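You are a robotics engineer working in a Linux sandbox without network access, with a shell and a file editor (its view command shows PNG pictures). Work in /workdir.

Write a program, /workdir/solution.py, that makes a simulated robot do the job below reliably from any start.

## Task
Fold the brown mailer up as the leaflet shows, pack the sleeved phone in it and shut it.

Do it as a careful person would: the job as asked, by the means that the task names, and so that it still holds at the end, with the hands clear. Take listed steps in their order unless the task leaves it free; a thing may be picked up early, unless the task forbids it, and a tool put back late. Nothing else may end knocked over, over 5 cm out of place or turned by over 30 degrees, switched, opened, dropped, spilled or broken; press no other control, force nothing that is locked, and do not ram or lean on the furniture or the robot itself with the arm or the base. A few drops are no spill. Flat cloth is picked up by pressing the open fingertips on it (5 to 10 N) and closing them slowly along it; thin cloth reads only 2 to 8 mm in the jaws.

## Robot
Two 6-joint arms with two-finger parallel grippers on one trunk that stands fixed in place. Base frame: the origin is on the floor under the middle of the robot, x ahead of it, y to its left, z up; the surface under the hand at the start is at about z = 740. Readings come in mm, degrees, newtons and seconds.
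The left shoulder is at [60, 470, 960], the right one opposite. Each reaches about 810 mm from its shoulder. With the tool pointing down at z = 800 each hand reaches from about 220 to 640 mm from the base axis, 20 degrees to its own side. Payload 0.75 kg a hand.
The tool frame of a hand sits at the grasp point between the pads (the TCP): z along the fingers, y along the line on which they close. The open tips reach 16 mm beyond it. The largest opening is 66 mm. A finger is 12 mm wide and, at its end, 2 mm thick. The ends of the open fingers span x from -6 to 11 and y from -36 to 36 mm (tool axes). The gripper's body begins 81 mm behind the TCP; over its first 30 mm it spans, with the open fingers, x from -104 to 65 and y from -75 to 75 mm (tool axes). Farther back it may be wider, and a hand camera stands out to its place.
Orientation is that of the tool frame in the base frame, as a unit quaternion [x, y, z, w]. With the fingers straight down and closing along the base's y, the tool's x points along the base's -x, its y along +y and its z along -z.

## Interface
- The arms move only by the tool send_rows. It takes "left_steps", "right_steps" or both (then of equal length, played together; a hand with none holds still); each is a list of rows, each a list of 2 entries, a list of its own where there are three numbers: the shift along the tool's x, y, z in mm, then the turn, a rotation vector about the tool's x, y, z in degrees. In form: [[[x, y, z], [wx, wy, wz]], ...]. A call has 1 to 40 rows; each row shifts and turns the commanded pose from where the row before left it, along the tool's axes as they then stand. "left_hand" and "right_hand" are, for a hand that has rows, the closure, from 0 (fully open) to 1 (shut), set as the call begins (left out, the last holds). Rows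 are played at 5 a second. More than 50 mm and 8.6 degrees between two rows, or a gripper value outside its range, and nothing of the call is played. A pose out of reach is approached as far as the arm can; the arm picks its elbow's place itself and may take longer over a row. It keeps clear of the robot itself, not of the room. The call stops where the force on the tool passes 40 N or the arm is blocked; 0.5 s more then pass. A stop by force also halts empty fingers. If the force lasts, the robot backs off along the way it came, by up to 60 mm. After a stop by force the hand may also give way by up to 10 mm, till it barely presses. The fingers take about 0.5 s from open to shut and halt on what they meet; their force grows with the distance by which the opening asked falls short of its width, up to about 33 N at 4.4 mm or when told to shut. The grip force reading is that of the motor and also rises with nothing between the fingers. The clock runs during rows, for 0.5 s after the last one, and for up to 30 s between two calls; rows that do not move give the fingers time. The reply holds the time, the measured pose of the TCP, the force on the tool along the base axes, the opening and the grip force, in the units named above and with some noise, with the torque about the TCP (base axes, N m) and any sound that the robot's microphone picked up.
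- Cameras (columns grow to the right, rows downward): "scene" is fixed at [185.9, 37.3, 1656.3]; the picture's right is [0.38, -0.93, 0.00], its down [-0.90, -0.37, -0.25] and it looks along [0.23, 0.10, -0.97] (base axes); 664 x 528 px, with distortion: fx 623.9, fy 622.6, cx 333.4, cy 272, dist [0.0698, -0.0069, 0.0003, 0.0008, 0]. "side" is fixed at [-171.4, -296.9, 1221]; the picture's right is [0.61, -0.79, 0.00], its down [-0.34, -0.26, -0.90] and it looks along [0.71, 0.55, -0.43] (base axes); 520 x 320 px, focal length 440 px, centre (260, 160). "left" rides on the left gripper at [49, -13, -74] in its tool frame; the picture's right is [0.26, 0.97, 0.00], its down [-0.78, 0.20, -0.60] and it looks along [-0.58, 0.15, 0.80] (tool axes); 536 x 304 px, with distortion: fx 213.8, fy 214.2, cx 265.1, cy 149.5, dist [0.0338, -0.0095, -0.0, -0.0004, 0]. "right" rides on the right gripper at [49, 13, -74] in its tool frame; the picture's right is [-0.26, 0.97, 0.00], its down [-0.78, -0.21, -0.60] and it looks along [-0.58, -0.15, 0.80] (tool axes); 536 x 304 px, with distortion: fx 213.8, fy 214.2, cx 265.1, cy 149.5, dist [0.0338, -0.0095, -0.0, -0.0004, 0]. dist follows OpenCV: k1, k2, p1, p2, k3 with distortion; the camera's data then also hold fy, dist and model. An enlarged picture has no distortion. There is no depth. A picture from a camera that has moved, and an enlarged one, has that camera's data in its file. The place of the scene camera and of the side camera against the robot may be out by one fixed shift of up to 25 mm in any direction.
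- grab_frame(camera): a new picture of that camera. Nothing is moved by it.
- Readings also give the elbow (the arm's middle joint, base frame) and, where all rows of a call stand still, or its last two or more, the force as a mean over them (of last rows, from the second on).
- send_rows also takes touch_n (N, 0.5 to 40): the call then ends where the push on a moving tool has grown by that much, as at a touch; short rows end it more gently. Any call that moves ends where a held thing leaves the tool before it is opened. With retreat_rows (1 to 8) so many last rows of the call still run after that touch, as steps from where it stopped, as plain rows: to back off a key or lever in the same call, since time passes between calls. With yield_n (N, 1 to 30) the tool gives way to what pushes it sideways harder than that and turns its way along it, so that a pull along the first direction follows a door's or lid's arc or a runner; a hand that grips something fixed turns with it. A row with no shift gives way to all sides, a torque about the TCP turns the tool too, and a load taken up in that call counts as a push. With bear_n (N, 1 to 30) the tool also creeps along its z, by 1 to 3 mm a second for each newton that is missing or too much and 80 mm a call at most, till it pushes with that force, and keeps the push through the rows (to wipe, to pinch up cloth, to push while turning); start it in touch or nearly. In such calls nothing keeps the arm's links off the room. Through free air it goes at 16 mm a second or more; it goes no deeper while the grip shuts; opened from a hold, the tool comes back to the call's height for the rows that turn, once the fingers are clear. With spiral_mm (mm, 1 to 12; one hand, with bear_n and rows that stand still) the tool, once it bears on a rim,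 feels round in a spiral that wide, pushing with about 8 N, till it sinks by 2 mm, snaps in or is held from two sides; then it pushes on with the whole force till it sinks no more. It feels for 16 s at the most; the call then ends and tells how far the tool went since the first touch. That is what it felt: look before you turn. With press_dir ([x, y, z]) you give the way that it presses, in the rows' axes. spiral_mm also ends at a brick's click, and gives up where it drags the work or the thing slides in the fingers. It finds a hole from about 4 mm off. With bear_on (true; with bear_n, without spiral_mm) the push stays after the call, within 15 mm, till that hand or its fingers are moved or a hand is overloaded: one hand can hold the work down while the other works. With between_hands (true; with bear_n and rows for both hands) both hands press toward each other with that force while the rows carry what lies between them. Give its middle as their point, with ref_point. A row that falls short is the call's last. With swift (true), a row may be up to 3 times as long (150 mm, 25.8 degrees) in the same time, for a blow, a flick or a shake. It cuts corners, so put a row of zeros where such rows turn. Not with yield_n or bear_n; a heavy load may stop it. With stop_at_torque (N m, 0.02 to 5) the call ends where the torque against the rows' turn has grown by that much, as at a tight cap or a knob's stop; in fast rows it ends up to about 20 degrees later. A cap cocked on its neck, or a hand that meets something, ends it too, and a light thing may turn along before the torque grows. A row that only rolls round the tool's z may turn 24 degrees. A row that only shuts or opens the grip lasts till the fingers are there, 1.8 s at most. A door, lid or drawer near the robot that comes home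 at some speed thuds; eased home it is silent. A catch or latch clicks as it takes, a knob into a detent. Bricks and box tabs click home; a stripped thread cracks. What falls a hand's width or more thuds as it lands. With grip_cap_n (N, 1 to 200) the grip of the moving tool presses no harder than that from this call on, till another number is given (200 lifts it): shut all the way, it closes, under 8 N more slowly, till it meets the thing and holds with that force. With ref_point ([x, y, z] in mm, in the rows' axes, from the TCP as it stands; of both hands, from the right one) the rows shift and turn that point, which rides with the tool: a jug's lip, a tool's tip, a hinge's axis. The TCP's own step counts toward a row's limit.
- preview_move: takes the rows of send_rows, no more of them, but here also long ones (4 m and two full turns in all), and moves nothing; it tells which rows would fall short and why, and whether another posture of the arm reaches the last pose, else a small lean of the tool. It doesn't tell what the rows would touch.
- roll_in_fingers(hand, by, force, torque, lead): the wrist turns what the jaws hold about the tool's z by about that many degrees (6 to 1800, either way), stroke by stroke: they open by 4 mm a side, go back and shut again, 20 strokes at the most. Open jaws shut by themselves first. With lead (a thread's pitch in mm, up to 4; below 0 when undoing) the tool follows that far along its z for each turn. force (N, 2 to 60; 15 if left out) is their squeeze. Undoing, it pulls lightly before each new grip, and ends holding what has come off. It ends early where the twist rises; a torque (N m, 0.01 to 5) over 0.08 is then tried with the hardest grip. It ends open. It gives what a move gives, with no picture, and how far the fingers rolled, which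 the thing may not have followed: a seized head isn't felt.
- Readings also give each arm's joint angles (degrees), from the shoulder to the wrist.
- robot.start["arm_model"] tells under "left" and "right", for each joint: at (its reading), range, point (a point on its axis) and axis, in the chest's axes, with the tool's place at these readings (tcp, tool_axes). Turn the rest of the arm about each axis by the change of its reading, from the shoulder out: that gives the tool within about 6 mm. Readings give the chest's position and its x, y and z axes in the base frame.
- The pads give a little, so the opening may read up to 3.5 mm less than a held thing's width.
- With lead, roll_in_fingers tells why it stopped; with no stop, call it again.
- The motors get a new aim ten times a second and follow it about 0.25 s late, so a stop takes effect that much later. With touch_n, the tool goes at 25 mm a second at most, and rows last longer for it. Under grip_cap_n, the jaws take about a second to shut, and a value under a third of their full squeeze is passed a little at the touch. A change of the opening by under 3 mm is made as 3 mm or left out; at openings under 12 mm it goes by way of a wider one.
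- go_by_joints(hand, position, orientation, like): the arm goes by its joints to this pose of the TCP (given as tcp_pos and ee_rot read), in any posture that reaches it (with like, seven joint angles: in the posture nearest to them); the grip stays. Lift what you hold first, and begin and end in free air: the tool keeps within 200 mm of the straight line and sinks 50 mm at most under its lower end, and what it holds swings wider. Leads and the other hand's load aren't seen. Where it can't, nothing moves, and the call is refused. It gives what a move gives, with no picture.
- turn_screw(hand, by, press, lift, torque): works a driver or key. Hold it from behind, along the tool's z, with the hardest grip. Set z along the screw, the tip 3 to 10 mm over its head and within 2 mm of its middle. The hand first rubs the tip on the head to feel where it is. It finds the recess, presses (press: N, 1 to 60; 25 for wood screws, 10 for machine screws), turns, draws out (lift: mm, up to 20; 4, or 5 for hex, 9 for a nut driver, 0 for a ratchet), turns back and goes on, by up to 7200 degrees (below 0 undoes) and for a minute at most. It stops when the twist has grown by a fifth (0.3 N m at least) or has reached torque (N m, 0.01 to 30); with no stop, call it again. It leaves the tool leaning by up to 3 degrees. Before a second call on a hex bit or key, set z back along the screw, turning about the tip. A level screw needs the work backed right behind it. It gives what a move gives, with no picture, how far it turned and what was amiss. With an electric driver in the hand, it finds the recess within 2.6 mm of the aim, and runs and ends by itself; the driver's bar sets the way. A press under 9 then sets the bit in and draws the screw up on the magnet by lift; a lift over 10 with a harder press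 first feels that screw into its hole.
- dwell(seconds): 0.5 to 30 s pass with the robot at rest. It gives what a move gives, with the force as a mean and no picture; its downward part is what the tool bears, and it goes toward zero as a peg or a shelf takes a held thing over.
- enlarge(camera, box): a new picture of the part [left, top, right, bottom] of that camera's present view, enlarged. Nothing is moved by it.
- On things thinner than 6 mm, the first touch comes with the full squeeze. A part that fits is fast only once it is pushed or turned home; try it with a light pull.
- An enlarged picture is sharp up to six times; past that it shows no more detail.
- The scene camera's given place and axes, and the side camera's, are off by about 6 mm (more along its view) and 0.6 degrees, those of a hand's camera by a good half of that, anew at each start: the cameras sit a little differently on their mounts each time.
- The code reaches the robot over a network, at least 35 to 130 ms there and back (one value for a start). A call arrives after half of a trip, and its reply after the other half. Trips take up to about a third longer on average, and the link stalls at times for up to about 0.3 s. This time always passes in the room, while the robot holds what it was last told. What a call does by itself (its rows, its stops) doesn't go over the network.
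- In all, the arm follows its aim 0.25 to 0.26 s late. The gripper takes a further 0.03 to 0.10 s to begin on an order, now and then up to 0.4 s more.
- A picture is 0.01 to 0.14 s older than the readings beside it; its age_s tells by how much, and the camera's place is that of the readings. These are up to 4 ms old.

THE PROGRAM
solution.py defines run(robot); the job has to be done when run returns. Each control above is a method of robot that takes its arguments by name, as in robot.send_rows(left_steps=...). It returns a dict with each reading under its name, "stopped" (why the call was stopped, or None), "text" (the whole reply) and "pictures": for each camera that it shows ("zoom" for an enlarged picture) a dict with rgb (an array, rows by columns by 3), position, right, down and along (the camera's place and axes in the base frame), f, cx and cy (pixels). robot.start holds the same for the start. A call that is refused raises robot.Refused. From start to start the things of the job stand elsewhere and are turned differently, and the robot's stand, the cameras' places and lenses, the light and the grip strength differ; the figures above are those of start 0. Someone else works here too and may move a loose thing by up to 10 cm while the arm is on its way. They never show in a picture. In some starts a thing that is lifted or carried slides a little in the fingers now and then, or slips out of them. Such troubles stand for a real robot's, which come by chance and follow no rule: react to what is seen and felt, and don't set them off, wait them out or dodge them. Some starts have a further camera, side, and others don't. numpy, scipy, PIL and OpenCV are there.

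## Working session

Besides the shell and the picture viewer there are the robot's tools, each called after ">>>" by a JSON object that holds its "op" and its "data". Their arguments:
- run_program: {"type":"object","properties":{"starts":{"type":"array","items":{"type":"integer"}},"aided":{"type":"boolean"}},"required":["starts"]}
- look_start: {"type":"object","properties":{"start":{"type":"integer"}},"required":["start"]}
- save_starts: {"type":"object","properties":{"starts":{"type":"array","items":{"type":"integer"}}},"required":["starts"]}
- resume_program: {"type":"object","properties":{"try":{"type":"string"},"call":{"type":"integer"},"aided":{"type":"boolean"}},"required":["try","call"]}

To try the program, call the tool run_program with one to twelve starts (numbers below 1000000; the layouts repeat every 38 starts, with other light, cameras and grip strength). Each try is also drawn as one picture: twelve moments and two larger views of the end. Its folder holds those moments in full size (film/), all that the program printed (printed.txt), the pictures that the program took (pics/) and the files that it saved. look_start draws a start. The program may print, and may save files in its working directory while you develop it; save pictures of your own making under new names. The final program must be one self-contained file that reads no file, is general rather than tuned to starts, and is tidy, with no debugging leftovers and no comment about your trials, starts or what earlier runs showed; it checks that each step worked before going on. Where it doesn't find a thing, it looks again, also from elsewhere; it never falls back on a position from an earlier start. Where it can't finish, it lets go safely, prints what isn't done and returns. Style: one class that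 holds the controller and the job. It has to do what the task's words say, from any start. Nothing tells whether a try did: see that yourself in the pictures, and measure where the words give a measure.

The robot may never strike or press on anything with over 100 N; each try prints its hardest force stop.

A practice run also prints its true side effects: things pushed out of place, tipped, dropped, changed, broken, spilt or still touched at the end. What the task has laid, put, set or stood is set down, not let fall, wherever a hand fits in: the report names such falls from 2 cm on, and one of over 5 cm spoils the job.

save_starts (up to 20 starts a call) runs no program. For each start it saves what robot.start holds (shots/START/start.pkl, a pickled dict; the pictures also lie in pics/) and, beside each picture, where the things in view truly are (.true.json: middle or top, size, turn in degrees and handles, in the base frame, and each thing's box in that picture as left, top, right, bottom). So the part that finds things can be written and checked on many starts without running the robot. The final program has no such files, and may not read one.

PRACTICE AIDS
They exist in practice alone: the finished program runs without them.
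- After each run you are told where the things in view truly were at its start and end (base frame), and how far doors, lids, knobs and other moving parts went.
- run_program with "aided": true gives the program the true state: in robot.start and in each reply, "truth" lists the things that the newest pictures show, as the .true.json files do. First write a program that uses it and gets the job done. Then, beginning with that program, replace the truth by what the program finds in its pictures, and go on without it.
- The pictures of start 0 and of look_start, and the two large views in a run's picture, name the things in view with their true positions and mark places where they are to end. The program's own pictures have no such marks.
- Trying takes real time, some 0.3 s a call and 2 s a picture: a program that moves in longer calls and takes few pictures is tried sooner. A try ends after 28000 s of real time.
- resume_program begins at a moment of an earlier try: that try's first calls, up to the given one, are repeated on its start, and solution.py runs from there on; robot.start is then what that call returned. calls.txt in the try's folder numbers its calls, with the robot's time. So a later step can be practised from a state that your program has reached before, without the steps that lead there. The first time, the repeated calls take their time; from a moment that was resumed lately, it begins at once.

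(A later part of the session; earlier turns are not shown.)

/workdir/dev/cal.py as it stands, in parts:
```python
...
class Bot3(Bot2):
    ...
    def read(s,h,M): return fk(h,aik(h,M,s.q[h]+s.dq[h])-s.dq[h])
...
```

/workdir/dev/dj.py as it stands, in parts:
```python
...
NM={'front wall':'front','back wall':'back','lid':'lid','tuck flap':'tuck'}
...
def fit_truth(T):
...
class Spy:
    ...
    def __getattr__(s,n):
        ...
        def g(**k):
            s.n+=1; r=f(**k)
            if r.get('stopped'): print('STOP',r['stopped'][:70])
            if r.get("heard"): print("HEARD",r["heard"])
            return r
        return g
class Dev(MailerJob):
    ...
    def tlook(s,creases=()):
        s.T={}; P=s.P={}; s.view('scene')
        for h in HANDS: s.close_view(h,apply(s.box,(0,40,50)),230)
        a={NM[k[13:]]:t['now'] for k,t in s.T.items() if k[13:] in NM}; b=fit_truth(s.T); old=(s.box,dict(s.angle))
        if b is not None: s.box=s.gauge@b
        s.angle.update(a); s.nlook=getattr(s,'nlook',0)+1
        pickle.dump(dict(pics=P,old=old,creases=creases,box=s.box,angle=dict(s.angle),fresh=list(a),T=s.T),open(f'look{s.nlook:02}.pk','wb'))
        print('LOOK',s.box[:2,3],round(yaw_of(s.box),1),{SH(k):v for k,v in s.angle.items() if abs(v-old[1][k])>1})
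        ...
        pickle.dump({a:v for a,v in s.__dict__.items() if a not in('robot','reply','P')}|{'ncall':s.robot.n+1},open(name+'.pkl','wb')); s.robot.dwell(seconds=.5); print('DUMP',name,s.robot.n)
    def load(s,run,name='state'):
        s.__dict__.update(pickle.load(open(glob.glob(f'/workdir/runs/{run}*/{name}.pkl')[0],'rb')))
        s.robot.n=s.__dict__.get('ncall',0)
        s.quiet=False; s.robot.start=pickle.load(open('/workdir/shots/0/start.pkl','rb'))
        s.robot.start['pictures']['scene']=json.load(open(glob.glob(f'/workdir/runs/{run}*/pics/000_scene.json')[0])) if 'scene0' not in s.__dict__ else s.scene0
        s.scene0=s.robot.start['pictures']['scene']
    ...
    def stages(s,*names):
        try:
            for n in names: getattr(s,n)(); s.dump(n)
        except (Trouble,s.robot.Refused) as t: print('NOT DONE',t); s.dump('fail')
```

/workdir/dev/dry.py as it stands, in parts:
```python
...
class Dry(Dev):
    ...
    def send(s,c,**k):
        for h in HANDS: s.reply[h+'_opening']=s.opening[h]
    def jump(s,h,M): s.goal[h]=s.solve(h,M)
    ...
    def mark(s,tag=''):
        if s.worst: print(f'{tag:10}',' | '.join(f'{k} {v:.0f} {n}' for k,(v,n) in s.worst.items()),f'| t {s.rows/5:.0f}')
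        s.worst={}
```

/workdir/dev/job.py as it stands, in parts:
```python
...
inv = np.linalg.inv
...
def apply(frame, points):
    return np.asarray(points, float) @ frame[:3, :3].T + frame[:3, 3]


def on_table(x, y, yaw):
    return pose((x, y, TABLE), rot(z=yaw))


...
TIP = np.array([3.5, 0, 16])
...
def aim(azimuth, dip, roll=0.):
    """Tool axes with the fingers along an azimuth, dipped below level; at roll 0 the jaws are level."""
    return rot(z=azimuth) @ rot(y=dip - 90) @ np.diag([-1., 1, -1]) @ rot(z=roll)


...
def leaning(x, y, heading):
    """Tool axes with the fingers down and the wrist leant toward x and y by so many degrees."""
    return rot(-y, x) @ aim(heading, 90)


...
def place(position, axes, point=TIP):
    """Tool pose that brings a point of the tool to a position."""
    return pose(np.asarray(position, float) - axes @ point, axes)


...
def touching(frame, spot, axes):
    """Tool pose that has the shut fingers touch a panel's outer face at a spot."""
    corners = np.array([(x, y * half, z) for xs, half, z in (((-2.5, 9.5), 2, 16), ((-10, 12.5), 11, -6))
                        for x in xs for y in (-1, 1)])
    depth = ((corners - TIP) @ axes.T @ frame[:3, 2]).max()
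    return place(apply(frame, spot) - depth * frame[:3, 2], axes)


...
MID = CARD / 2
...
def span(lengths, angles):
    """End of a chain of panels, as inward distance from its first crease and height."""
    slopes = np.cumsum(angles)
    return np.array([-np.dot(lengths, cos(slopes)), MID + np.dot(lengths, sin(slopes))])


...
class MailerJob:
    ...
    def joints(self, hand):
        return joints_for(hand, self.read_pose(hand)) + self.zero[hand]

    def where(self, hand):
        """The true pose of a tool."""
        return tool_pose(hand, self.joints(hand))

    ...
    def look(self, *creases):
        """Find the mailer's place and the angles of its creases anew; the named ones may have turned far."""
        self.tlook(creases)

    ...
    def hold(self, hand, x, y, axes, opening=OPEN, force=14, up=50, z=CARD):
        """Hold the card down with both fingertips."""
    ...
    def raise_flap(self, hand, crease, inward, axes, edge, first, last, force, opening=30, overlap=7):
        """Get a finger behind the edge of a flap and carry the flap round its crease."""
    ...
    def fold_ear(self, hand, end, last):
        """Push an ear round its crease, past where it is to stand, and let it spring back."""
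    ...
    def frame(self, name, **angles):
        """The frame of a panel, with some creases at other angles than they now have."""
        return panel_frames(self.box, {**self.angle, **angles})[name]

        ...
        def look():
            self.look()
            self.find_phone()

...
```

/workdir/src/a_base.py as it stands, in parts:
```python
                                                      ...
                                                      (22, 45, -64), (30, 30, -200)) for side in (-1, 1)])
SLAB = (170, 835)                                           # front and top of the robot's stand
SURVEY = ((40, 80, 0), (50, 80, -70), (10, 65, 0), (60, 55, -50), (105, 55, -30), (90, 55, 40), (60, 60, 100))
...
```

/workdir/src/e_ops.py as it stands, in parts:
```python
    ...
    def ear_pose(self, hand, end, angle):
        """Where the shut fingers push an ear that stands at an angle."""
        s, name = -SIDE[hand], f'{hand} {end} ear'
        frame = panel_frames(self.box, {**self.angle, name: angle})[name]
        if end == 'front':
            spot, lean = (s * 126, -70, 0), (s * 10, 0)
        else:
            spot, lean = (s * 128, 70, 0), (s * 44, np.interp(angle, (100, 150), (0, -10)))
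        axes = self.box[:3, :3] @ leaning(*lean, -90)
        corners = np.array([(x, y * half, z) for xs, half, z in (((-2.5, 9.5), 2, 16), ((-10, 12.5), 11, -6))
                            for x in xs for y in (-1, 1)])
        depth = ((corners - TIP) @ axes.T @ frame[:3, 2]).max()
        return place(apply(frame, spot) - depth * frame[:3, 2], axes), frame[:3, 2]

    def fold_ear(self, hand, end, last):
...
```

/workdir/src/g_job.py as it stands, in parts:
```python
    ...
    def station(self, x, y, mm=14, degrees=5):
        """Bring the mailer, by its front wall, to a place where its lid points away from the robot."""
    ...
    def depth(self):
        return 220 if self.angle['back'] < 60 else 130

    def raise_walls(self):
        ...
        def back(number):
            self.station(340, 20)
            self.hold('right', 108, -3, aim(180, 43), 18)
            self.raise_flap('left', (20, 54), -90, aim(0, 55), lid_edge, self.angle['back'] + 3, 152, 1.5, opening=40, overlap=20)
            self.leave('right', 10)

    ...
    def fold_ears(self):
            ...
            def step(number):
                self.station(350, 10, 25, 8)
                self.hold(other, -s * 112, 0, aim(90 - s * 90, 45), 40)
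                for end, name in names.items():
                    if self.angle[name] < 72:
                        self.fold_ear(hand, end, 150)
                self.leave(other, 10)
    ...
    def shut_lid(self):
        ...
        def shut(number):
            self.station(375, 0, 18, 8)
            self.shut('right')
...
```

```bash
cd /workdir; python3 - <<'E'
p='dev/dry.py'; s=open(p).read()
s=s.replace("s.reply[h+'_opening']=s.opening[h]","s.reply[h+'_opening']=s.opening[h]+(10 if k.get('grip_cap_n',200)<200 else 0); s.reply[h+'_gripper_force']=8")
open(p,'w').write(s)
p='src/g_job.py'; s=open(p).read()
s=s.replace("self.station(340, 20)","self.station(325, 35)").replace("self.raise_flap('left', (20, 54), -90, aim(0, 55)","self.raise_flap('left', (0, 54), -90, aim(0, 52)")
open(p,'w').write(s)
E
cd dev; time python3 t4.py 24 fast | grep -v ' t [0-9]*$'; time python3 t4.py 4
```

```text
1 shut the lid: the right hand cannot reach so far @shut/shut/enter [[512, 380, 7, -91]]
1 raise the back wall: a joint of the left arm would pass its range @back/raise_flap/bend [[512, 289, 36, -87]]
lift the front wall              tab 55 r: | slab 36 r: | -x -411 r: | lee 2 r:j2 | hands 99 r: t 37
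lift the tuck flap               tab 54 l: | slab 94 l: | -x -462 l: | lee 20 l:j5 | hands 99 l: t 37
raise the front wall             tab 25 l: | slab 42 r: | -x -434 r: | lee 7 r:j5 | hands 15 r: t 43
lift the back wall               tab 37 l: | slab 62 r: | -x -474 l: | lee 7 r:j5 | hands 17 l: t 44
move the mailer                  tab 115 r: | slab 27 r: | -x -485 r: | lee 16 r:j6 | hands 99 r: t 12
raise the back wall              tab 22 r: | slab 0 l: | -x -611 l: | lee 1 l:j5 | hands 99 r: t 49
fold the right ears              tab 23 r: | slab 18 r: | -x -500 r: | lee 11 r:j5 | hands 99 l: t 71
fold the left ears               tab 23 l: | slab 18 l: | -x -514 l: | lee 14 l:j5 | hands 99 r: t 70
lift the right side flap         tab 51 r: | slab 53 r: | -x -414 r: | lee 13 r:j2 | hands 99 r: t 38
roll the right side wall over    tab 34 r: | slab 45 r: | -x -415 r: | lee 2 r:j6 | hands 10 r: t 83
lift the left side flap          tab 51 l: | slab 59 l: | -x -419 l: | lee 21 l:j2 | hands 99 l: t 37
roll the left side wall over     tab 33 l: | slab 52 r: | -x -426 l: | lee 4 l:j6 | hands 10 l: t 82
pack the phone                   tab 98 r: | slab 90 r: | -x -503 r: | lee 20 r:j2 | hands 99 r: t 27
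bend the left wing               tab 106 l: | slab 103 l: | -x -542 l: | lee 6 l:j6 | hands 99 r: t 44
bend the right wing              tab 106 r: | slab 123 r: | -x -548 r: | lee 7 r:j6 | hands 99 l: t 44
bend the tuck flap               tab 113 r: | slab 132 r: | -x -539 r: | lee 24 r:j3 | hands 99 r: t 26
shut the lid                     tab 82 l: | slab 37 r: | -x -506 l: | lee 22 l:j5 | hands 3 r: t 46
slide the mailer aside           tab 128 l: | slab 130 l: | -x -476 l: | lee 21 l:j2 | hands 99 l: t 13
slide the tray back              tab 95 r: | slab 88 r: | -x -523 r: | lee 8 r:j6 | hands 99 r: t 14
real	0m40.876s
user	0m40.927s
sys	0m0.073s

real	0m55.040s
user	0m55.062s
sys	0m0.141s
```

```bash
cd /workdir; python3 - <<'E'
p='src/g_job.py'; s=open(p).read()
s=s.replace("return 220 if self.angle['back'] < 60 else 130","return 192 if self.angle['back'] < 60 else 130").replace("self.station(375, 0, 18, 8)","self.station(366, -8, 14, 6)")
open(p,'w').write(s)
E
cd dev; time python3 t4.py 40 fast | grep -v ' t [0-9]*$'; time python3 t4.py 1 | grep -i "back\|shut"
```

```text
lift the back wall               tab 37 l: | slab 62 r: | -x -474 l: | lee 7 r:j5 | hands 17 l: t 44
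raise the back wall              tab 22 r: | slab 10 l: | -x -618 l: | lee 4 l:j5 | hands 99 r: t 50
shut the lid                     tab 82 l: | slab 37 r: | -x -490 l: | lee 22 l:j5 | hands 5 r: t 46
slide the tray back              tab 95 r: | slab 111 r: | -x -523 r: | lee 16 r:j6 | hands 99 r: t 22
real	0m59.652s
user	0m59.662s
sys	0m0.108s

real	0m11.123s
user	0m11.150s
sys	0m0.085s
```

>>> {"op": "resume_program", "data": {"try": "055_start40", "call": 130, "aided": true}}

```text
start 40: the program crashed; ended at 311 s after 116 calls; force stops 0; side effects: rb tray was pushed out of place; return box is still touched; picture: runs/064_start40/film.png
truly, at the start (base frame, mm): brown mailer middle [366.0, 69.0, 741.0], turned -28.0 degrees; sleeved phone middle [344.0, -152.0, 756.0], turned -124.0 degrees; brown mailer inside top [367.0, 72.0, 743.0], turned -28.0 degrees; blue parts tray middle [344.0, -152.0, 745.0], turned -124.0 degrees; brown mailer right front ear middle [430.0, -51.0, 741.0], turned to -0.0 degrees (shut 90.0, open 0.0); brown mailer front wall middle [330.0, 1.0, 741.0], turned to 0.0 degrees (shut 90.0, open 0.0); brown mailer right outer wall middle [468.0, 14.0, 741.0], turned to 0.0 degrees (shut 90.0, open 0.0); brown mailer right wall top middle [491.0, 2.0, 741.0], turned to 0.0 degrees (shut 90.0, open 0.0); brown mailer right inner wall middle [513.0, -10.0, 741.0], turned to 0.0 degrees (shut 90.0, open 0.0); brown mailer left lid wing middle [351.0, 250.0, 741.0], turned to 0.0 degrees (shut 90.0, open 0.0); brown mailer left back ear middle [301.0, 188.0, 741.0], turned to 0.0 degrees (shut 90.0, open 0.0); brown mailer lid middle [436.0, 203.0, 741.0], turned to -0.0 degrees (shut 90.0, open 0.0);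 brown mailer back wall middle [401.0, 136.0, 741.0], turned to -0.0 degrees (shut 90.0, open 0.0); brown mailer tuck flap middle [470.0, 265.0, 741.0], turned to -0.0 degrees (shut 90.0, open 0.0); brown mailer left outer wall middle [263.0, 123.0, 741.0], turned to 0.0 degrees (shut 90.0, open 0.0); brown mailer left wall top middle [240.0, 135.0, 741.0], turned to 0.0 degrees (shut 90.0, open 0.0)
truly, at the end (base frame, mm): brown mailer middle [365.0, 38.0, 741.0], turned -3.0 degrees; sleeved phone middle [359.0, -333.0, 756.0], turned -125.0 degrees; brown mailer inside top [366.0, 42.0, 743.0], turned -3.0 degrees; brown mailer front wall middle [361.0, -37.0, 750.0], turned to 21.9 degrees (shut 90.0, open 0.0); brown mailer left front ear middle [248.0, -29.0, 749.0], turned to 0.1 degrees (shut 90.0, open 0.0); brown mailer left outer wall middle [250.0, 44.0, 742.0], turned to 0.5 degrees (shut 90.0, open 0.0); brown mailer left wall top middle [224.0, 46.0, 742.0], turned to 0.0 degrees (shut 90.0, open 0.0); brown mailer left inner wall middle [198.0, 47.0, 742.0], turned to 0.0 degrees (shut 90.0, open 0.0); brown mailer back wall middle [370.0, 114.0, 742.0], turned to 0.1 degrees (shut 90.0, open 0.0); brown mailer right front ear middle [474.0, -43.0, 749.0], turned to 0.1 degrees (shut 90.0, open 0.0); brown mailer left back ear middle [257.0, 119.0, 742.0], turned to 0.1 degrees (shut 90.0, open 0.0); brown mailer right outer wall middle [481.0, 31.0, 742.0], turned to 0.3 degrees (shut 90.0, open 0.0); brown mailer right wall top middle [507.0, 29.0, 742.0], turned to -0.1 degrees (shut 90.0, open 0.0); brown mailer right back ear middle [483.0, 106.0, 742.0], turned to 0.5 degrees (shut 90.0, open 0.0); brown mailer right inner wall middle [532.0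, 28.0, 742.0], turned to -0.1 degrees (shut 90.0, open 0.0); brown mailer lid middle [374.0, 189.0, 742.0], turned to 0.3 degrees (shut 90.0, open 0.0)
truly, parts that move: brown mailer right front ear turns from 90 (shut) to 0 (open) degrees: -0 at the start, -0 to 0.1 on the way, 0.1 at the end; brown mailer front wall turns from 90 (shut) to 0 (open) degrees: 0 at the start, -0.3 to 46.9 on the way, 21.9 at the end; brown mailer right outer wall turns from 90 (shut) to 0 (open) degrees: 0 at the start, 0 to 0.5 on the way, 0.3 at the end; brown mailer right wall top turns from 90 (shut) to 0 (open) degrees: 0 at the start, -0.1 to 0 on the way, -0.1 at the end; brown mailer right inner wall turns from 90 (shut) to 0 (open) degrees: 0 at the start, -0.1 to 0 on the way, -0.1 at the end; brown mailer left lid wing turns from 90 (shut) to 0 (open) degrees: 0 at the start, 0 to 0.1 on the way, 0.1 at the end; brown mailer left back ear turns from 90 (shut) to 0 (open) degrees: 0 at the start, 0 to 0.1 on the way, 0.1 at the end; brown mailer lid turns from 90 (shut) to 0 (open) degrees: -0 at the start, -0 to 0.3 on the way, 0.3 at the end
cap 6 press 19 push 0 inside 1.5 extra 0 0.3(45.2,6) 3.7(44.9,5) 6.5(44.9,5) 9.6(44.6,5) 12.5(44.6,4) 0.2(34.0,1)
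cap 10 press 19 push 0 inside 1.5 extra 0 1.1(40.3,9) 4.1(39.9,11) 7.2(39.6,11) 10.2(39.6,11) 12.7(39.6,10) 15.7(39.6,10) 18.5(39.6,10) 21.0(39.6,10) 24.1(39.6,10) 26.7(39.6,10) 29.5(39.6,10)
cap 15 press 19 push 0 inside 1.5 extra 0 10.6(38.6,13) 14.1(38.0,12) 16.9(38.0,12) 19.8(38.0,12) 22.6(38.0,12) 25.2(38.0,12) 28.2(38.0,11) 31.2(38.0,12) 34.0(38.0,12) 37.1(38.0,12) 39.7(38.0,12)
cap 22 press 19 push 0 inside 1.5 extra 0 14.6(40.9,21) 19.2(38.9,14) 21.9(38.9,13) 24.8(38.9,14) 27.6(38.9,13) 30.9(38.9,13) 33.7(38.9,12) 36.7(38.9,14) 39.7(38.9,12) 42.6(38.9,13) 45.3(38.9,13)
Traceback (most recent call last):
  File "solution.py", line 32, in run
    for cap in (6,10,15,22,30): pry(j,'right',(-45,-54),90,90,45,cap)
                                ~~~^^^^^^^^^^^^^^^^^^^^^^^^^^^^^^^^^^
  File "solution.py", line 28, in pry
    self.shift(hand, -30 * self.wanted(hand)[:3, 2], 10)
    ~~~~~~~~~~^^^^^^^^^^^^^^^^^^^^^^^^^^^^^^^^^^^^^^^^^^
  File "/workdir/dev/job.py", line 597, in shift
    self.glide(hand, pose(vector) @ self.wanted(hand), mm, **options)
    ~~~~~~~~~~^^^^^^^^^^^^^^^^^^^^^^^^^^^^^^^^^^^^^^^^^^^^^^^^^^^^^^^
  File "/workdir/dev/job.py", line 594, in glide
    self.follow(hand, line(self.wanted(hand), target, mm, degrees), **options)
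    ~~~~~~~~~~~^^^^^^^^^^^^^^^^^^^^^^^^^^^^^^^^^^^^^^^^^^^^^^^^^^^^^^^^^^^^^^^
  File "/workdir/dev/job.py", line 590, in follow
    path = [self.solve(hand, target) for target in poses]
            ~~~~~~~~~~^^^^^^^^^^^^^^
  File "/workdir/dev/job.py", line 524, in solve
    raise Trouble(f'a joint of the {hand} arm would pass its range')
job.Trouble: a joint of the right arm would pass its range
```

```bash
cd /workdir; cat > solution.py <<'E'
import sys; sys.path.insert(0,'/workdir/dev')
from dj import *
def run(robot):
    j=Dev(robot); j.load('055','prepare'); j.quiet=2
    j.stages('raise_walls','fold_ears','fold_sides','pack_phone','shut_lid','return_tray')
E
```

```text
(no output)
```

>>> {"op": "resume_program", "data": {"try": "055_start40", "call": 130, "aided": true}}

```text
start 40: the program ran to its end; ended at 607 s after 200 calls; force stops 0; side effects: rb tray was pushed out of place; picture: runs/065_start40/film.png
truly, at the start (base frame, mm): brown mailer middle [366.0, 69.0, 741.0], turned -28.0 degrees; sleeved phone middle [344.0, -152.0, 756.0], turned -124.0 degrees; brown mailer inside top [367.0, 72.0, 743.0], turned -28.0 degrees; blue parts tray middle [344.0, -152.0, 745.0], turned -124.0 degrees; brown mailer right front ear middle [430.0, -51.0, 741.0], turned to -0.0 degrees (shut 90.0, open 0.0); brown mailer front wall middle [330.0, 1.0, 741.0], turned to 0.0 degrees (shut 90.0, open 0.0); brown mailer right outer wall middle [468.0, 14.0, 741.0], turned to 0.0 degrees (shut 90.0, open 0.0); brown mailer right wall top middle [491.0, 2.0, 741.0], turned to 0.0 degrees (shut 90.0, open 0.0); brown mailer right inner wall middle [513.0, -10.0, 741.0], turned to 0.0 degrees (shut 90.0, open 0.0); brown mailer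 left lid wing middle [351.0, 250.0, 741.0], turned to 0.0 degrees (shut 90.0, open 0.0); brown mailer left back ear middle [301.0, 188.0, 741.0], turned to 0.0 degrees (shut 90.0, open 0.0); brown mailer lid middle [436.0, 203.0, 741.0], turned to -0.0 degrees (shut 90.0, open 0.0); brown mailer back wall middle [401.0, 136.0, 741.0], turned to -0.0 degrees (shut 90.0, open 0.0); brown mailer tuck flap middle [470.0, 265.0, 741.0], turned to -0.0 degrees (shut 90.0, open 0.0); brown mailer left outer wall middle [263.0, 123.0, 741.0], turned to 0.0 degrees (shut 90.0, open 0.0); brown mailer left wall top middle [240.0, 135.0, 741.0], turned to 0.0 degrees (shut 90.0, open 0.0)
truly, at the end (base frame, mm): brown mailer middle [324.0, 31.0, 742.0], turned -90.0 degrees; sleeved phone middle [359.0, -333.0, 756.0], turned -125.0 degrees; brown mailer inside top [328.0, 31.0, 743.0], turned -90.0 degrees; blue parts tray middle [360.0, -332.0, 745.0], turned -125.0 degrees; brown mailer left front ear middle [263.0, 143.0, 762.0], turned to -17.5 degrees (shut 90.0, open 0.0); brown mailer left inner wall middle [325.0, 198.0, 742.0], turned to -0.0 degrees (shut 90.0, open 0.0); brown mailer left lid wing middle [395.0, 128.0, 840.0], turned to 0.1 degrees (shut 90.0, open 0.0); brown mailer left wall top middle [325.0, 172.0, 742.0], turned to -0.0 degrees (shut 90.0, open 0.0); brown mailer left outer wall middle [325.0, 147.0, 742.0], turned to 0.0 degrees (shut 90.0, open 0.0); brown mailer right inner wall middle [323.0, -137.0, 742.0], turned to 0.0 degrees (shut 90.0, open 0.0); brown mailer left back ear middle [383.0, 143.0, 762.0], turned to -1.3 degrees (shut 90.0, open 0.0); brown mailer right front ear middle [262.0, -81.0, 762.0], turned to -17.5 degrees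 (shut 90.0, open 0.0); brown mailer right wall top middle [323.0, -111.0, 742.0], turned to 0.1 degrees (shut 90.0, open 0.0); brown mailer right lid wing middle [394.0, -68.0, 840.0], turned to -1.2 degrees (shut 90.0, open 0.0); brown mailer right outer wall middle [323.0, -85.0, 741.0], turned to -0.0 degrees (shut 90.0, open 0.0); brown mailer tuck flap middle [399.0, 30.0, 908.0], turned to 17.0 degrees (shut 90.0, open 0.0)
truly, parts that move: brown mailer right front ear turns from 90 (shut) to 0 (open) degrees: -0 at the start, -36.1 to 0.1 on the way, -17.5 at the end; brown mailer front wall turns from 90 (shut) to 0 (open) degrees: 0 at the start, -0.3 to 148.4 on the way, 87.9 at the end; brown mailer right outer wall turns from 90 (shut) to 0 (open) degrees: 0 at the start, 0 to 0.5 on the way, -0 at the end; brown mailer right wall top turns from 90 (shut) to 0 (open) degrees: 0 at the start, 0 to 0.1 on the way, 0.1 at the end; brown mailer right inner wall turns from 90 (shut) to 0 (open) degrees: 0 at the start, 0 to 0 on the way, 0 at the end; brown mailer left lid wing turns from 90 (shut) to 0 (open) degrees: 0 at the start, 0 to 0.2 on the way, 0.1 at the end; brown mailer left back ear turns from 90 (shut) to 0 (open) degrees: 0 at the start, -1.3 to 0.1 on the way, -1.3 at the end; brown mailer lid turns from 90 (shut) to 0 (open) degrees: -0 at the start, -0.1 to 14.3 on the way, 1.3 at the end
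STEP lift the front wall 0
STOP stopped in row 3 (right hand): the held thing left the tool; the comma
LOOK [361.9  28.6] -3.6 {'front': 14.6}
STEP lift the tuck flap 0
LOOK [361.9  27.4] -3.6 {'tuck': 15.5}
STEP raise the front wall 0
LOOK [363.9  24.2] -3.4 {'front': 88.4, 'Lfe': -17.7}
STEP lift the back wall 0
LOOK [364.4  25.3] -3.2 {'back': 44.3, 'tuck': 16.9}
STEP raise the back wall 0
STEP move the mailer 0
LOOK [323.1  32.4] -89.7 {'Rfe': -17.6}
raise the back wall: left hand out of reach, approached as far as the arm can
LOOK [322.9  31.9] -89.9 {'Lbe': -1.2}
STEP raise the back wall 1
raise the back wall: left hand out of reach, approached as far as the arm can
LOOK [322.9  31.6] -89.9 {'Rwing': -1.2}
STEP raise the back wall 2
raise the back wall: left hand out of reach, approached as far as the arm can
LOOK [322.9  31.6] -89.9 {}
NOT DONE could not raise the back wall
DUMP fail 200
```

```bash
cd /workdir; grep -n "STEP raise the back wall 0" -A14 runs/065*/trace.txt | cut -c1-190; grep -n "out of reach" runs/065*/calls.txt | cut -c1-200 | head; sed -n '283,292p' runs/065*/calls.txt | cut -c1-220; python3 - <<'E'
import numpy as np
np.set_printoptions(precision=1,suppress=True,linewidth=200)
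import glob
L=np.loadtxt(glob.glob('/workdir/runs/065*/log.txt')[0]); 
for i,r in enumerate(L):
    if i>len(L)-42 and i<len(L)-22: print(i,r[0],r[1:7],r[16:22])
E
```

```text
37:107 STEP raise the back wall 0
38-107 STEP move the mailer 0
39-111 gripped pt [ 28.2 -56.8  22.4] err [-1.8 -2.1 -2.9] w 2.3 g 14.0 F [-4.  -6.   2.4] oF [-1.9  1.1  0.4] {}
40-130 bend pt [ -0.8 208.  118.6] err [-0.8  0.1 -4.4] w 39.9 g 0.1 F [ 6.8 10.7 -2.2] oF [ 0.9 -1.7 17.1] {}
41-131 bend pt [ -0.7 192.  119.2] err [-1.2 -1.3 -4.3] w 39.9 g 0.1 F [ 6.4  8.9 -1.4] oF [ 0.7 -0.2 17.6] {}
42-132 bend pt [ -1.7 184.6 119.6] err [-2.8  1.2 -3.1] w 39.9 g 0.0 F [ 6.   8.9 -1.3] oF [ 0.7 -0.1 17.3] {}
43-132 under pt [ -1.7 184.6 119.6] err [-2.8  1.2 -3.1] w 39.9 g 0.0 F [ 6.   8.9 -1.3] oF [ 0.7 -0.1 17.3] {}
44-133 bend pt [ -1.6 104.3 158.6] err [-1.6 -2.4 -3.2] w 40.3 g 0.3 F [ 6.4  6.9 -2.4] oF [ 0.6 -0.8 17.7] {}
45-134 bend pt [ -0.8  23.5 164.1] err [-2.  -1.2 -4.6] w 40.3 g 0.2 F [ 5.7  5.5 -0.1] oF [ 0.4 -0.8 16.7] {}
46-135 bend pt [  0.8 -48.5 135.3] err [-1.  -1.5 -3.2] w 40.3 g 0.0 F [4.1 4.9 0.3] oF [ 0.2 -0.5 17.1] {}
47-147 STEP raise the back wall 1
48-156 bend pt [ -1.7 207.3 117.8] err [-1.6 -0.6 -5.2] w 39.9 g 0.0 F [ 7.2 10.3 -2.3] oF [ 0.6 -1.2 17.8] {}
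49-157 bend pt [  0.5 193.6 118.7] err [-0.7 -0.2 -5.4] w 39.9 g 0.1 F [ 3.2  4.5 -2.5] oF [ 0.4 -1.2 16.5] {}
50-158 bend pt [ -1.3 182.7 118.4] err [-2.2 -0.  -5. ] w 39.9 g 0.1 F [ 6.4  9.2 -2.5] oF [ 0.8 -0.3 16.5] {}
51-158 under pt [ -1.3 182.7 118.4] err [-2.2 -0.  -5. ] w 39.9 g 0.1 F [ 6.4  9.2 -2.5] oF [ 0.8 -0.3 16.5] {}
283 525.5 s send_rows
284 527.1 s send_rows
285 528.7 s send_rows
286 531.2 s send_rows
287 532.8 s send_rows
288 534.2 s send_rows
289 536.9 s send_rows
290 539.5 s send_rows
291 542.1 s send_rows
292 544.6 s send_rows
108 -1.0 [  24.1   11.   133.2   76.8   43.4 -129.7] [ 0.2  0.7  0.6 -1.5 -1.1  0.6]
109 -1.0 [  25.2    5.8  132.9   71.9   44.1 -121. ] [ 0.2 -0.5  0.9  0.5 -0.3 -0.7]
110 -1.0 [  43.    27.6  119.3   94.8   32.5 -131.9] [-0.4  0.5 -0.4 -0.5  0.3 -0.5]
111 -1.0 [  43.    35.1  118.2  104.6   33.6 -143.7] [-0.1  0.1 -0.3 -0.8 -0.2  0.5]
112 -1.0 [  43.    36.5  117.9  106.2   33.9 -145.5] [ 0.1 -0.  -0.4 -0.3 -0.1  0.2]
113 -1.0 [  43.1   36.5  117.6  106.    33.8 -145.3] [ 0.1  0.2 -0.2  0.2 -0.1 -0.3]
114 1.0 [ 30.8  41.   49.2  33.9  71.3 -64.9] [-0.2 -0.2  0.9 -0.2 -0.5 -0.1]
115 1.0 [ 33.5  47.8  52.1  35.6  61.9 -68.5] [-0.  -0.7  1.3 -0.1 -0.6 -0.2]
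116 1.0 [ 33.5  49.4  54.5  36.9  58.7 -71.2] [ 0.1 -0.1  0.4 -0.1 -0.1 -0.1]
117 1.0 [ 34.3  46.6  60.4  37.9  55.7 -72.7] [-0.   0.1  0.7 -0.  -0.5 -0.1]
118 1.0 [ 35.3  44.   65.   38.6  53.6 -73.4] [ 0.   0.5  0.1 -0.1 -0.2  0.1]
119 1.0 [ 36.   42.1  68.7  39.3  51.8 -74.2] [-0.1  0.4 -0.1 -0.3  0.3  0.1]
120 1.0 [ 41.4  27.7  86.6  40.   45.9 -72. ] [ 0.2 -0.1  0.7  0.1  0.  -0.2]
121 1.0 [ 49.   17.6 101.7  41.3  37.7 -69.2] [ 0.3  0.3  0.2 -0.4 -0.1  0.7]
122 1.0 [ 57.4  14.  114.2  48.   26.4 -71.6] [-0.2  0.1  0.2  0.   0.2 -0.2]
123 1.0 [ 63.4  17.2 121.3  67.1  17.3 -87.9] [ 0.1 -0.1  0.   1.   0.  -1. ]
124 1.0 [ 60.9   7.6 125.7  54.6  21.4 -76.5] [ 0.5  0.   0.3  0.3 -0.6 -0.3]
125 1.0 [ 50.5 -14.3 134.6  41.1  36.2 -68.3] [ 0.4 -0.1  0.2  0.3  0.1  0.2]
126 -1.0 [  43.2   36.7  117.1  106.    33.5 -145.3] [ 0.  -0.  -0.1 -0.4 -0.1  0.3]
```

```bash
cd /workdir/dev; cat > t5.py <<'E'
from dry import *
edge=lambda a: span((188,),(a,))
for x,y,sx,dip,az in [(320,35,0,52,0),(320,65,0,62,0),(345,65,0,62,0),(345,65,-15,62,0),(345,80,-15,65,0),(320,80,-15,65,0),(345,80,-15,60,15),(320,80,-15,60,15),(320,80,-15,60,-10)]:
  for b in (36,):
    j=Dry(on_table(x,y,-90),dict(front=88,back=b,tuck=17)); j.far=512; j.dbg=lambda *a:0; j.every=2
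    try:
        j.hold('right', 108, -3, aim(180, 43), 18); j.worst={}
        j.raise_flap('left',(sx,54),-90,aim(az,dip),edge,b+3,152,1.5,opening=40,overlap=20); j.mark(str((x,y,sx,dip,az)))
    except Trouble as t: print(x,y,sx,dip,az,t)
E
python3 t5.py
```

```text
(320, 35, 0, 52, 0) fing 0 l:tuck | body 30 l: | tab 115 l: | slab 4 l: | -x -616 l: | lee 5 l:j5 | hands 99 l: | t 46
(320, 65, 0, 62, 0) fing 0 l:tuck | body 30 l: | tab 132 l: | slab 6 l: | -x -616 l: | lee 10 l:j5 | hands 99 l: | t 46
345 65 0 62 0 the left hand cannot reach so far
(345, 65, -15, 62, 0) fing 0 l:tuck | body 30 l: | tab 132 l: | slab 28 l: | -x -641 l: | lee 12 l:j5 | hands 99 l: | t 47
(345, 80, -15, 65, 0) fing 0 l:tuck | body 30 l: | tab 137 l: | slab 28 l: | -x -641 l: | lee 14 l:j5 | hands 99 l: | t 47
(320, 80, -15, 65, 0) fing 0 l:tuck | body 30 l: | tab 137 l: | slab 6 l: | -x -616 l: | lee 11 l:j5 | hands 99 l: | t 46
(345, 80, -15, 60, 15) fing 0 l:tuck | body 30 l: | tab 129 l: | slab 23 l: | -x -635 l: | lee 1 l:j5 | hands 99 l: | t 46
320 80 -15 60 15 a joint of the left arm would pass its range
(320, 80, -15, 60, -10) fing 0 l:tuck | body 30 l: | tab 129 l: | slab 9 l: | -x -629 l: | lee 14 l:j5 | hands 99 l: | t 46
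```

```bash
cd /workdir; python3 - <<'E'
p='dev/dj.py'; s=open(p).read()
s=s.replace("""            s.n+=1; r=f(**k)
""","""            s.n+=1; r=f(**k)
            if 'out of reach' in r.get('text',''): print('SHORT',[l[:300] for l in r['text'].split('\\n') if 'reach' in l])
""")
s=s.replace("""        a={NM[k[13:]]:t['now'] for k,t in s.T.items() if k[13:] in NM}; b=fit_truth(s.T); old=(s.box,dict(s.angle))
""","""        a={NM[k[13:]]:t['now'] for k,t in s.T.items() if k[13:] in NM}; b=fit_truth(s.T); old=(s.box,dict(s.angle))
        if b is not None and 'back' not in a and 'brown mailer lid' in s.T:
            p=apply(inv(b),s.T['brown mailer lid']['pivot']); a['back']=math.degrees(math.atan2(p[2]-MID,p[1]-54))
""")
s=s.replace("s.robot.n=s.__dict__.get('ncall',0)","s.robot.n=int(call) if call else 0").replace("def load(s,run,name='state'):","def load(s,run,name='state',call=0):")
open(p,'w').write(s)
E
grep -c . runs/065*/calls.txt; tail -2 runs/065*/calls.txt
cat > solution.py <<'E'
import sys; sys.path.insert(0,'/workdir/dev')
from dj import *
def run(robot):
    j=Dev(robot); j.load('065','fail',330); j.quiet=2; j.look()
    edge=lambda a: span((188,),(a,))
    try: j.raise_flap('left',(0,54),-90,aim(0,52),edge,j.angle['back'],152,1.5,opening=40,overlap=20)
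    except Trouble as t:
        print(j.reply['text'][:900]); print(j.joints('left'),apply(j.where('left'),TIP))
        for v in ((-10,0,0),(0,0,-10),(-25,0,-15)):
            d=(j.where('left')[:3,:3].T@v).tolist(); print(v,robot.preview_move(left_steps=[[d,[0,0,0]]])['text'][:400])
E
```

```text
330
329 605.9 s enlarge
330 607.1 s dwell
```

>>> {"op": "resume_program", "data": {"try": "065_start40", "call": 330, "aided": true}}

```text
start 40: the program ran to its end; ended at 632 s after 16 calls; force stops 0; side effects: rb tray was pushed out of place; return box lid is still touched; return box flap is still touched; picture: runs/066_start40/film.png
truly, at the start (base frame, mm): brown mailer middle [366.0, 69.0, 741.0], turned -28.0 degrees; sleeved phone middle [344.0, -152.0, 756.0], turned -124.0 degrees; brown mailer inside top [367.0, 72.0, 743.0], turned -28.0 degrees; blue parts tray middle [344.0, -152.0, 745.0], turned -124.0 degrees; brown mailer right front ear middle [430.0, -51.0, 741.0], turned to -0.0 degrees (shut 90.0, open 0.0); brown mailer front wall middle [330.0, 1.0, 741.0], turned to 0.0 degrees (shut 90.0, open 0.0); brown mailer right outer wall middle [468.0, 14.0, 741.0], turned to 0.0 degrees (shut 90.0, open 0.0); brown mailer right wall top middle [491.0, 2.0, 741.0], turned to 0.0 degrees (shut 90.0, open 0.0); brown mailer right inner wall middle [513.0, -10.0, 741.0], turned to 0.0 degrees (shut 90.0, open 0.0); brown mailer left lid wing middle [351.0, 250.0, 741.0], turned to 0.0 degrees (shut 90.0, open 0.0); brown mailer left back ear middle [301.0, 188.0, 741.0], turned to 0.0 degrees (shut 90.0, open 0.0); brown mailer lid middle [436.0, 203.0, 741.0], turned to -0.0 degrees (shut 90.0, open 0.0); brown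 mailer back wall middle [401.0, 136.0, 741.0], turned to -0.0 degrees (shut 90.0, open 0.0); brown mailer tuck flap middle [470.0, 265.0, 741.0], turned to -0.0 degrees (shut 90.0, open 0.0); brown mailer left outer wall middle [263.0, 123.0, 741.0], turned to 0.0 degrees (shut 90.0, open 0.0); brown mailer left wall top middle [240.0, 135.0, 741.0], turned to 0.0 degrees (shut 90.0, open 0.0)
truly, at the end (base frame, mm): brown mailer middle [263.0, 31.0, 741.0], turned -81.0 degrees; sleeved phone middle [359.0, -333.0, 756.0], turned -125.0 degrees; brown mailer inside top [266.0, 32.0, 743.0], turned -81.0 degrees; brown mailer tuck flap middle [180.0, 18.0, 837.0], turned to 12.5 degrees (shut 90.0, open 0.0); brown mailer lid middle [240.0, 28.0, 801.0], turned to 10.0 degrees (shut 90.0, open 0.0); brown mailer front wall middle [208.0, 23.0, 764.0], turned to 87.7 degrees (shut 90.0, open 0.0); brown mailer left lid wing middle [223.0, 124.0, 802.0], turned to 0.1 degrees (shut 90.0, open 0.0); brown mailer back wall middle [300.0, 38.0, 757.0], turned to 136.6 degrees (shut 90.0, open 0.0); brown mailer right lid wing middle [255.0, -69.0, 803.0], turned to -1.2 degrees (shut 90.0, open 0.0); brown mailer left front ear middle [185.0, 133.0, 762.0], turned to -13.3 degrees (shut 90.0, open 0.0); brown mailer left outer wall middle [244.0, 146.0, 742.0], turned to 0.1 degrees (shut 90.0, open 0.0); brown mailer right front ear middle [220.0, -89.0, 762.0], turned to -17.5 degrees (shut 90.0, open 0.0); brown mailer left back ear middle [283.0, 149.0, 757.0], turned to -2.6 degrees (shut 90.0, open 0.0); brown mailer left wall top middle [240.0, 171.0, 742.0], turned to -0.0 degrees (shut 90.0, open 0.0); brown mailer right outer wall middle [281.0, -83.0,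 741.0], turned to 0.0 degrees (shut 90.0, open 0.0); brown mailer right back ear middle [320.0, -74.0, 757.0], turned to -2.6 degrees (shut 90.0, open 0.0)
truly, parts that move: brown mailer right front ear turns from 90 (shut) to 0 (open) degrees: -0 at the start, -36.1 to 0.1 on the way, -17.5 at the end; brown mailer front wall turns from 90 (shut) to 0 (open) degrees: 0 at the start, -0.3 to 148.4 on the way, 87.7 at the end; brown mailer right outer wall turns from 90 (shut) to 0 (open) degrees: 0 at the start, 0 to 0.5 on the way, 0 at the end; brown mailer right wall top turns from 90 (shut) to 0 (open) degrees: 0 at the start, 0 to 0.1 on the way, 0.1 at the end; brown mailer right inner wall turns from 90 (shut) to 0 (open) degrees: 0 at the start, 0 to 0 on the way, 0 at the end; brown mailer left lid wing turns from 90 (shut) to 0 (open) degrees: 0 at the start, 0 to 0.2 on the way, 0.1 at the end; brown mailer left back ear turns from 90 (shut) to 0 (open) degrees: 0 at the start, -2.6 to 0.1 on the way, -2.6 at the end; brown mailer lid turns from 90 (shut) to 0 (open) degrees: -0 at the start, -0.1 to 14.3 on the way, 10 at the end
LOOK [322.9  31.6] -89.9 {}
SHORT ["left hand out of reach, approached as far as the arm can: row 9 (row 9: the arm would meet the robot's body; short by 9.0 mm and 0.0 degrees)"]
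time_s: 631.5
left_tcp_pos: [210.0, 38.4, 845.7]
left_ee_rot: [0.686, 0.654, -0.212, 0.239]
left_ft_force: [1.3, 0.0, 7.4]
left_moment: [0.04, 0.28, -0.15]
left_opening: 40.3
left_gripper_force: 0.1
left_joint angles: [64.9, 17.0, 0.0, 121.5, 64.8, 15.2, -87.5]
left_elbow: [120.9, 339.2, 1229.9]
left hand out of reach, approached as far as the arm can: row 9 (row 9: the arm would meet the robot's body; short by 9.0 mm and 0.0 degrees)
right_tcp_pos: [235.8, -307.5, 963.5]
right_ee_rot: [-0.491, 0.782, 0.227, 0.308]
right_ft_force: [2.6, 1.5, -0.8]
right_moment: [0.04, -0.02, -0.02]
right_opening: 30.4
right_gripper_force: 0.0
right_joint angles: [14.0, -39.4, 0.0, 154.0, 50.6, 48.3, -79.6]
right_elbow: [-80.2, -504.9, 1229.9]
left joints allow a turn about the tool's z of: [90.0, -260.0]
chest position: [-0.0, -0.1, 959.9]
chest axes: [[1.0, 0.0, 0.0], [0.0, 1.0, 0.0], [0.0, 0.0, 1.0]]
[ 63.3  17.  121.2  68.7  17.1 -89.1] [215.9  31.  834.5]
(-10, 0, 0) left hand would fall short: row 1 (row 1: the arm would meet the robot's body; short by 10.0 mm and 0.0 degrees; no clear posture reaches the last pose from here)
(0, 0, -10) left hand would fall short: row 1 (row 1: the arm would meet the robot's body; short by 8.0 mm and 0.0 degrees; no clear posture reaches the last pose from here; it does with the tool turned by [1.0, 12.0, -9.0] degrees about the base axes)
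(-25, 0, -15) left hand would fall short: row 1 (row 1: the arm would meet the robot's body; short by 28.0 mm and 0.0 degrees; no clear posture reaches the last pose from here)
```

```bash
cd /workdir; python3 - <<'E'
p='src/g_job.py'; s=open(p).read()
s=s.replace("self.station(325, 35)","self.station(340, 70)").replace("self.raise_flap('left', (0, 54), -90, aim(0, 52), lid_edge, self.angle['back'] + 3, 152, 1.5, opening=40, overlap=20)","self.raise_flap('left', (-10, 54), -90, aim(-5, 60), lid_edge, self.angle['back'], 152, 1.5, opening=0, overlap=22)")
s=s.replace("self.station(350, 10, 25, 8)","self.station(365, 15, 16, 6)")
open(p,'w').write(s)
p='src/a_base.py'; s=open(p).read()
s=s.replace("SLAB = (170, 835)                                           # front and top of the robot's stand","SLAB = (182, 845)                                           # front and top of the room that the robot's stand takes")
open(p,'w').write(s)
E
cd dev; time python3 t4.py 24 fast | grep -v ' t [0-9]*$'; time python3 t4.py 4; python3 t3.py 2>&1 | cut -c1-170 | awk '{for(i=1;i<=NF;i++) if($i=="slab" && $(i+1)<24) print}'
```

```text
13 raise the back wall: the left hand cannot reach so far @back/raise_flap/enter [[724, 336, 69, -93], [560, 343, 70, -93], [620, 344, 70, -94], [724, 346, 74, -87]]
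lift the front wall              tab 55 r: | slab 36 r: | -x -411 r: | lee 2 r:j2 | hands 99 r: t 37
lift the tuck flap               tab 54 l: | slab 94 l: | -x -462 l: | lee 20 l:j5 | hands 99 l: t 37
raise the front wall             tab 25 l: | slab 42 r: | -x -434 r: | lee 7 r:j5 | hands 15 r: t 43
lift the back wall               tab 37 l: | slab 62 r: | -x -474 l: | lee 7 r:j5 | hands 17 l: t 44
move the mailer                  tab 115 r: | slab 36 r: | -x -485 r: | lee 16 r:j2 | hands 99 r: t 12
raise the back wall              tab 22 r: | slab 50 l: | -x -650 l: | lee 10 l:j2 | hands 99 r: t 7
fold the right ears              tab 23 r: | slab 18 r: | -x -515 r: | lee 11 r:j5 | hands 99 l: t 71
fold the left ears               tab 23 l: | slab 22 l: | -x -529 l: | lee 15 l:j5 | hands 99 r: t 70
lift the right side flap         tab 51 r: | slab 53 r: | -x -414 r: | lee 13 r:j2 | hands 99 r: t 38
roll the right side wall over    tab 34 r: | slab 45 r: | -x -415 r: | lee 2 r:j6 | hands 10 r: t 83
lift the left side flap          tab 51 l: | slab 59 l: | -x -419 l: | lee 21 l:j2 | hands 99 l: t 37
roll the left side wall over     tab 33 l: | slab 52 r: | -x -426 l: | lee 4 l:j6 | hands 10 l: t 82
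pack the phone                   tab 98 r: | slab 90 r: | -x -503 r: | lee 20 r:j2 | hands 99 r: t 27
bend the left wing               tab 106 l: | slab 103 l: | -x -542 l: | lee 6 l:j6 | hands 99 r: t 44
bend the right wing              tab 106 r: | slab 123 r: | -x -548 r: | lee 7 r:j6 | hands 99 l: t 44
bend the tuck flap               tab 113 r: | slab 132 r: | -x -539 r: | lee 24 r:j3 | hands 99 r: t 26
shut the lid                     tab 82 l: | slab 37 r: | -x -506 l: | lee 22 l:j5 | hands 3 r: t 46
slide the mailer aside           tab 128 l: | slab 130 l: | -x -476 l: | lee 21 l:j2 | hands 99 l: t 13
slide the tray back              tab 95 r: | slab 88 r: | -x -523 r: | lee 8 r:j6 | hands 99 r: t 14
3 raise the back wall: the left hand cannot reach so far @back/raise_flap/enter [[724, 336, 69, -93], [560, 343, 70, -93], [620, 344, 70, -94]]
real	1m3.526s
user	1m3.426s
sys	0m0.145s

real	0m53.769s
user	0m53.805s
sys	0m0.100s
```

```bash
cd /workdir/dev; sed -i 's/self.station(340, 70)/self.station(320, 70)/' ../src/g_job.py; cat > t5.py <<'E'
from dry import *
for x in (355,):
    j=Dry(on_table(x,15,-90),{'front':88,'back':76,'tuck':17,'right front ear':-17}); j.far=512; j.every=1
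    en=j.enter
    def enter(*a,**k): en(*a,**k); j.mark('entered')
    j.enter=enter
    j.hold('left', -112, 0, aim(0, 45), 40); j.mark('hold')
    for e in ('back','front'): j.fold_ear('right',e,150); j.mark('left')
E
python3 t5.py
```

```text
entered    fing 30 l: | body 30 l: | tab 77 l: | slab 111 l: | -x -430 l: | lee 25 l:j5 | hands 99 l: | t 3
hold       fing 13 l:Lfe | body 30 l: | tab 25 l: | slab 110 l: | -x -430 l: | lee 25 l:j5 | hands 99 l: | t 6
entered    fing 30 r:Rwing | body 30 r: | tab 75 r: | slab 140 r: | -x -504 r: | lee 20 r:j6 | hands 99 r: | t 11
bend       fing 0 r:Rbe | body 18 r:Rwing | tab 27 r: | slab 116 r: | -x -504 r: | lee 21 r:j6 | hands 99 r: | t 15
bend       fing 16 r:Rbe | body 30 r: | tab 41 r: | slab 98 r: | -x -451 r: | lee 22 r:j5 | hands 99 r: | t 17
bend       fing 18 r:back | body 10 r:Rwing | tab 33 r: | slab 90 r: | -x -437 r: | lee 13 r:j5 | hands 99 r: | t 19
held       fing 18 r:back | body 10 r:Rwing | tab 33 r: | slab 90 r: | -x -437 r: | lee 13 r:j5 | hands 99 r: | t 29
off        fing 20 r:back | body 12 r:Rwing | tab 35 r: | slab 90 r: | -x -442 r: | lee 14 r:j5 | hands 99 r: | t 33
left       fing 30 r: | body 30 r: | tab 97 r: | slab 127 r: | -x -504 r: | lee 20 r:j6 | hands 99 r: | t 38
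entered    fing 30 r: | body 30 r: | tab 153 r: | slab 77 r: | -x -334 r: | lee 28 r:j3 | hands 99 r: | t 41
bend       fing 0 r:Rfe | body 30 r: | tab 99 r: | slab 23 r: | -x -370 r: | lee 22 r:j5 | hands 99 r: | t 45
bend       fing 6 r:Rfe | body 30 r: | tab 100 r: | slab 43 r: | -x -398 r: | lee 25 r:j5 | hands 99 r: | t 47
bend       fing 14 r:front | body 30 r: | tab 101 r: | slab 60 r: | -x -400 r: | lee 30 r:j5 | hands 99 r: | t 49
held       fing 14 r:front | body 30 r: | tab 101 r: | slab 60 r: | -x -394 r: | lee 32 r:j5 | hands 99 r: | t 60
off        fing 16 r:front | body 30 r: | tab 101 r: | slab 57 r: | -x -400 r: | lee 27 r:j5 | hands 99 r: | t 63
left       fing 30 r: | body 30 r: | tab 165 r: | slab 92 r: | -x -375 r: | lee 24 r:j3 | hands 99 r: | t 66
```

```bash
cd /workdir; python3 - <<'E'
p='src/e_ops.py'; s=open(p).read()
s=s.replace("spot, lean = (s * 126, -70, 0), (s * 10, 0)","spot, lean = (s * 126, -70, 0), (s * 10, np.interp(angle, (-20, 50), (9, 0)))")
s=s.replace("""        axes = self.box[:3, :3] @ leaning(*lean, -90)
        corners = np.array([(x, y * half, z) for xs, half, z in (((-2.5, 9.5), 2, 16), ((-10, 12.5), 11, -6))
                            for x in xs for y in (-1, 1)])
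        depth = ((corners - TIP) @ axes.T @ frame[:3, 2]).max()
        return place(apply(frame, spot) - depth * frame[:3, 2], axes), frame[:3, 2]
""","""        return touching(frame, spot, self.box[:3, :3] @ leaning(*lean, -90)), frame[:3, 2]
""")
open(p,'w').write(s)
E
cd dev; python3 t5.py | grep bend; python3 t4.py 12 fast | grep -v ' t [0-9]*$'; cd ..; cat > solution.py <<'E'
import sys; sys.path.insert(0,'/workdir/dev')
from dj import *
def run(robot):
    j=Dev(robot); j.quiet=2
    j.stages('prepare','raise_walls','fold_ears','fold_sides','pack_phone','shut_lid','return_tray')
E
```

```text
bend       fing 0 r:Rbe | body 18 r:Rwing | tab 27 r: | slab 116 r: | -x -504 r: | lee 21 r:j6 | hands 99 r: | t 15
bend       fing 16 r:Rbe | body 30 r: | tab 41 r: | slab 98 r: | -x -451 r: | lee 22 r:j5 | hands 99 r: | t 17
bend       fing 18 r:back | body 10 r:Rwing | tab 33 r: | slab 90 r: | -x -437 r: | lee 13 r:j5 | hands 99 r: | t 19
bend       fing 0 r:Rfe | body 30 r: | tab 90 r: | slab 38 r: | -x -374 r: | lee 26 r:j5 | hands 99 r: | t 45
bend       fing 7 r:Rfe | body 30 r: | tab 100 r: | slab 46 r: | -x -398 r: | lee 26 r:j5 | hands 99 r: | t 47
bend       fing 14 r:front | body 30 r: | tab 101 r: | slab 60 r: | -x -400 r: | lee 30 r:j5 | hands 99 r: | t 49
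1 raise the back wall: the left hand cannot reach so far @back/raise_flap/enter [[560, 326, 76, -93]]
```

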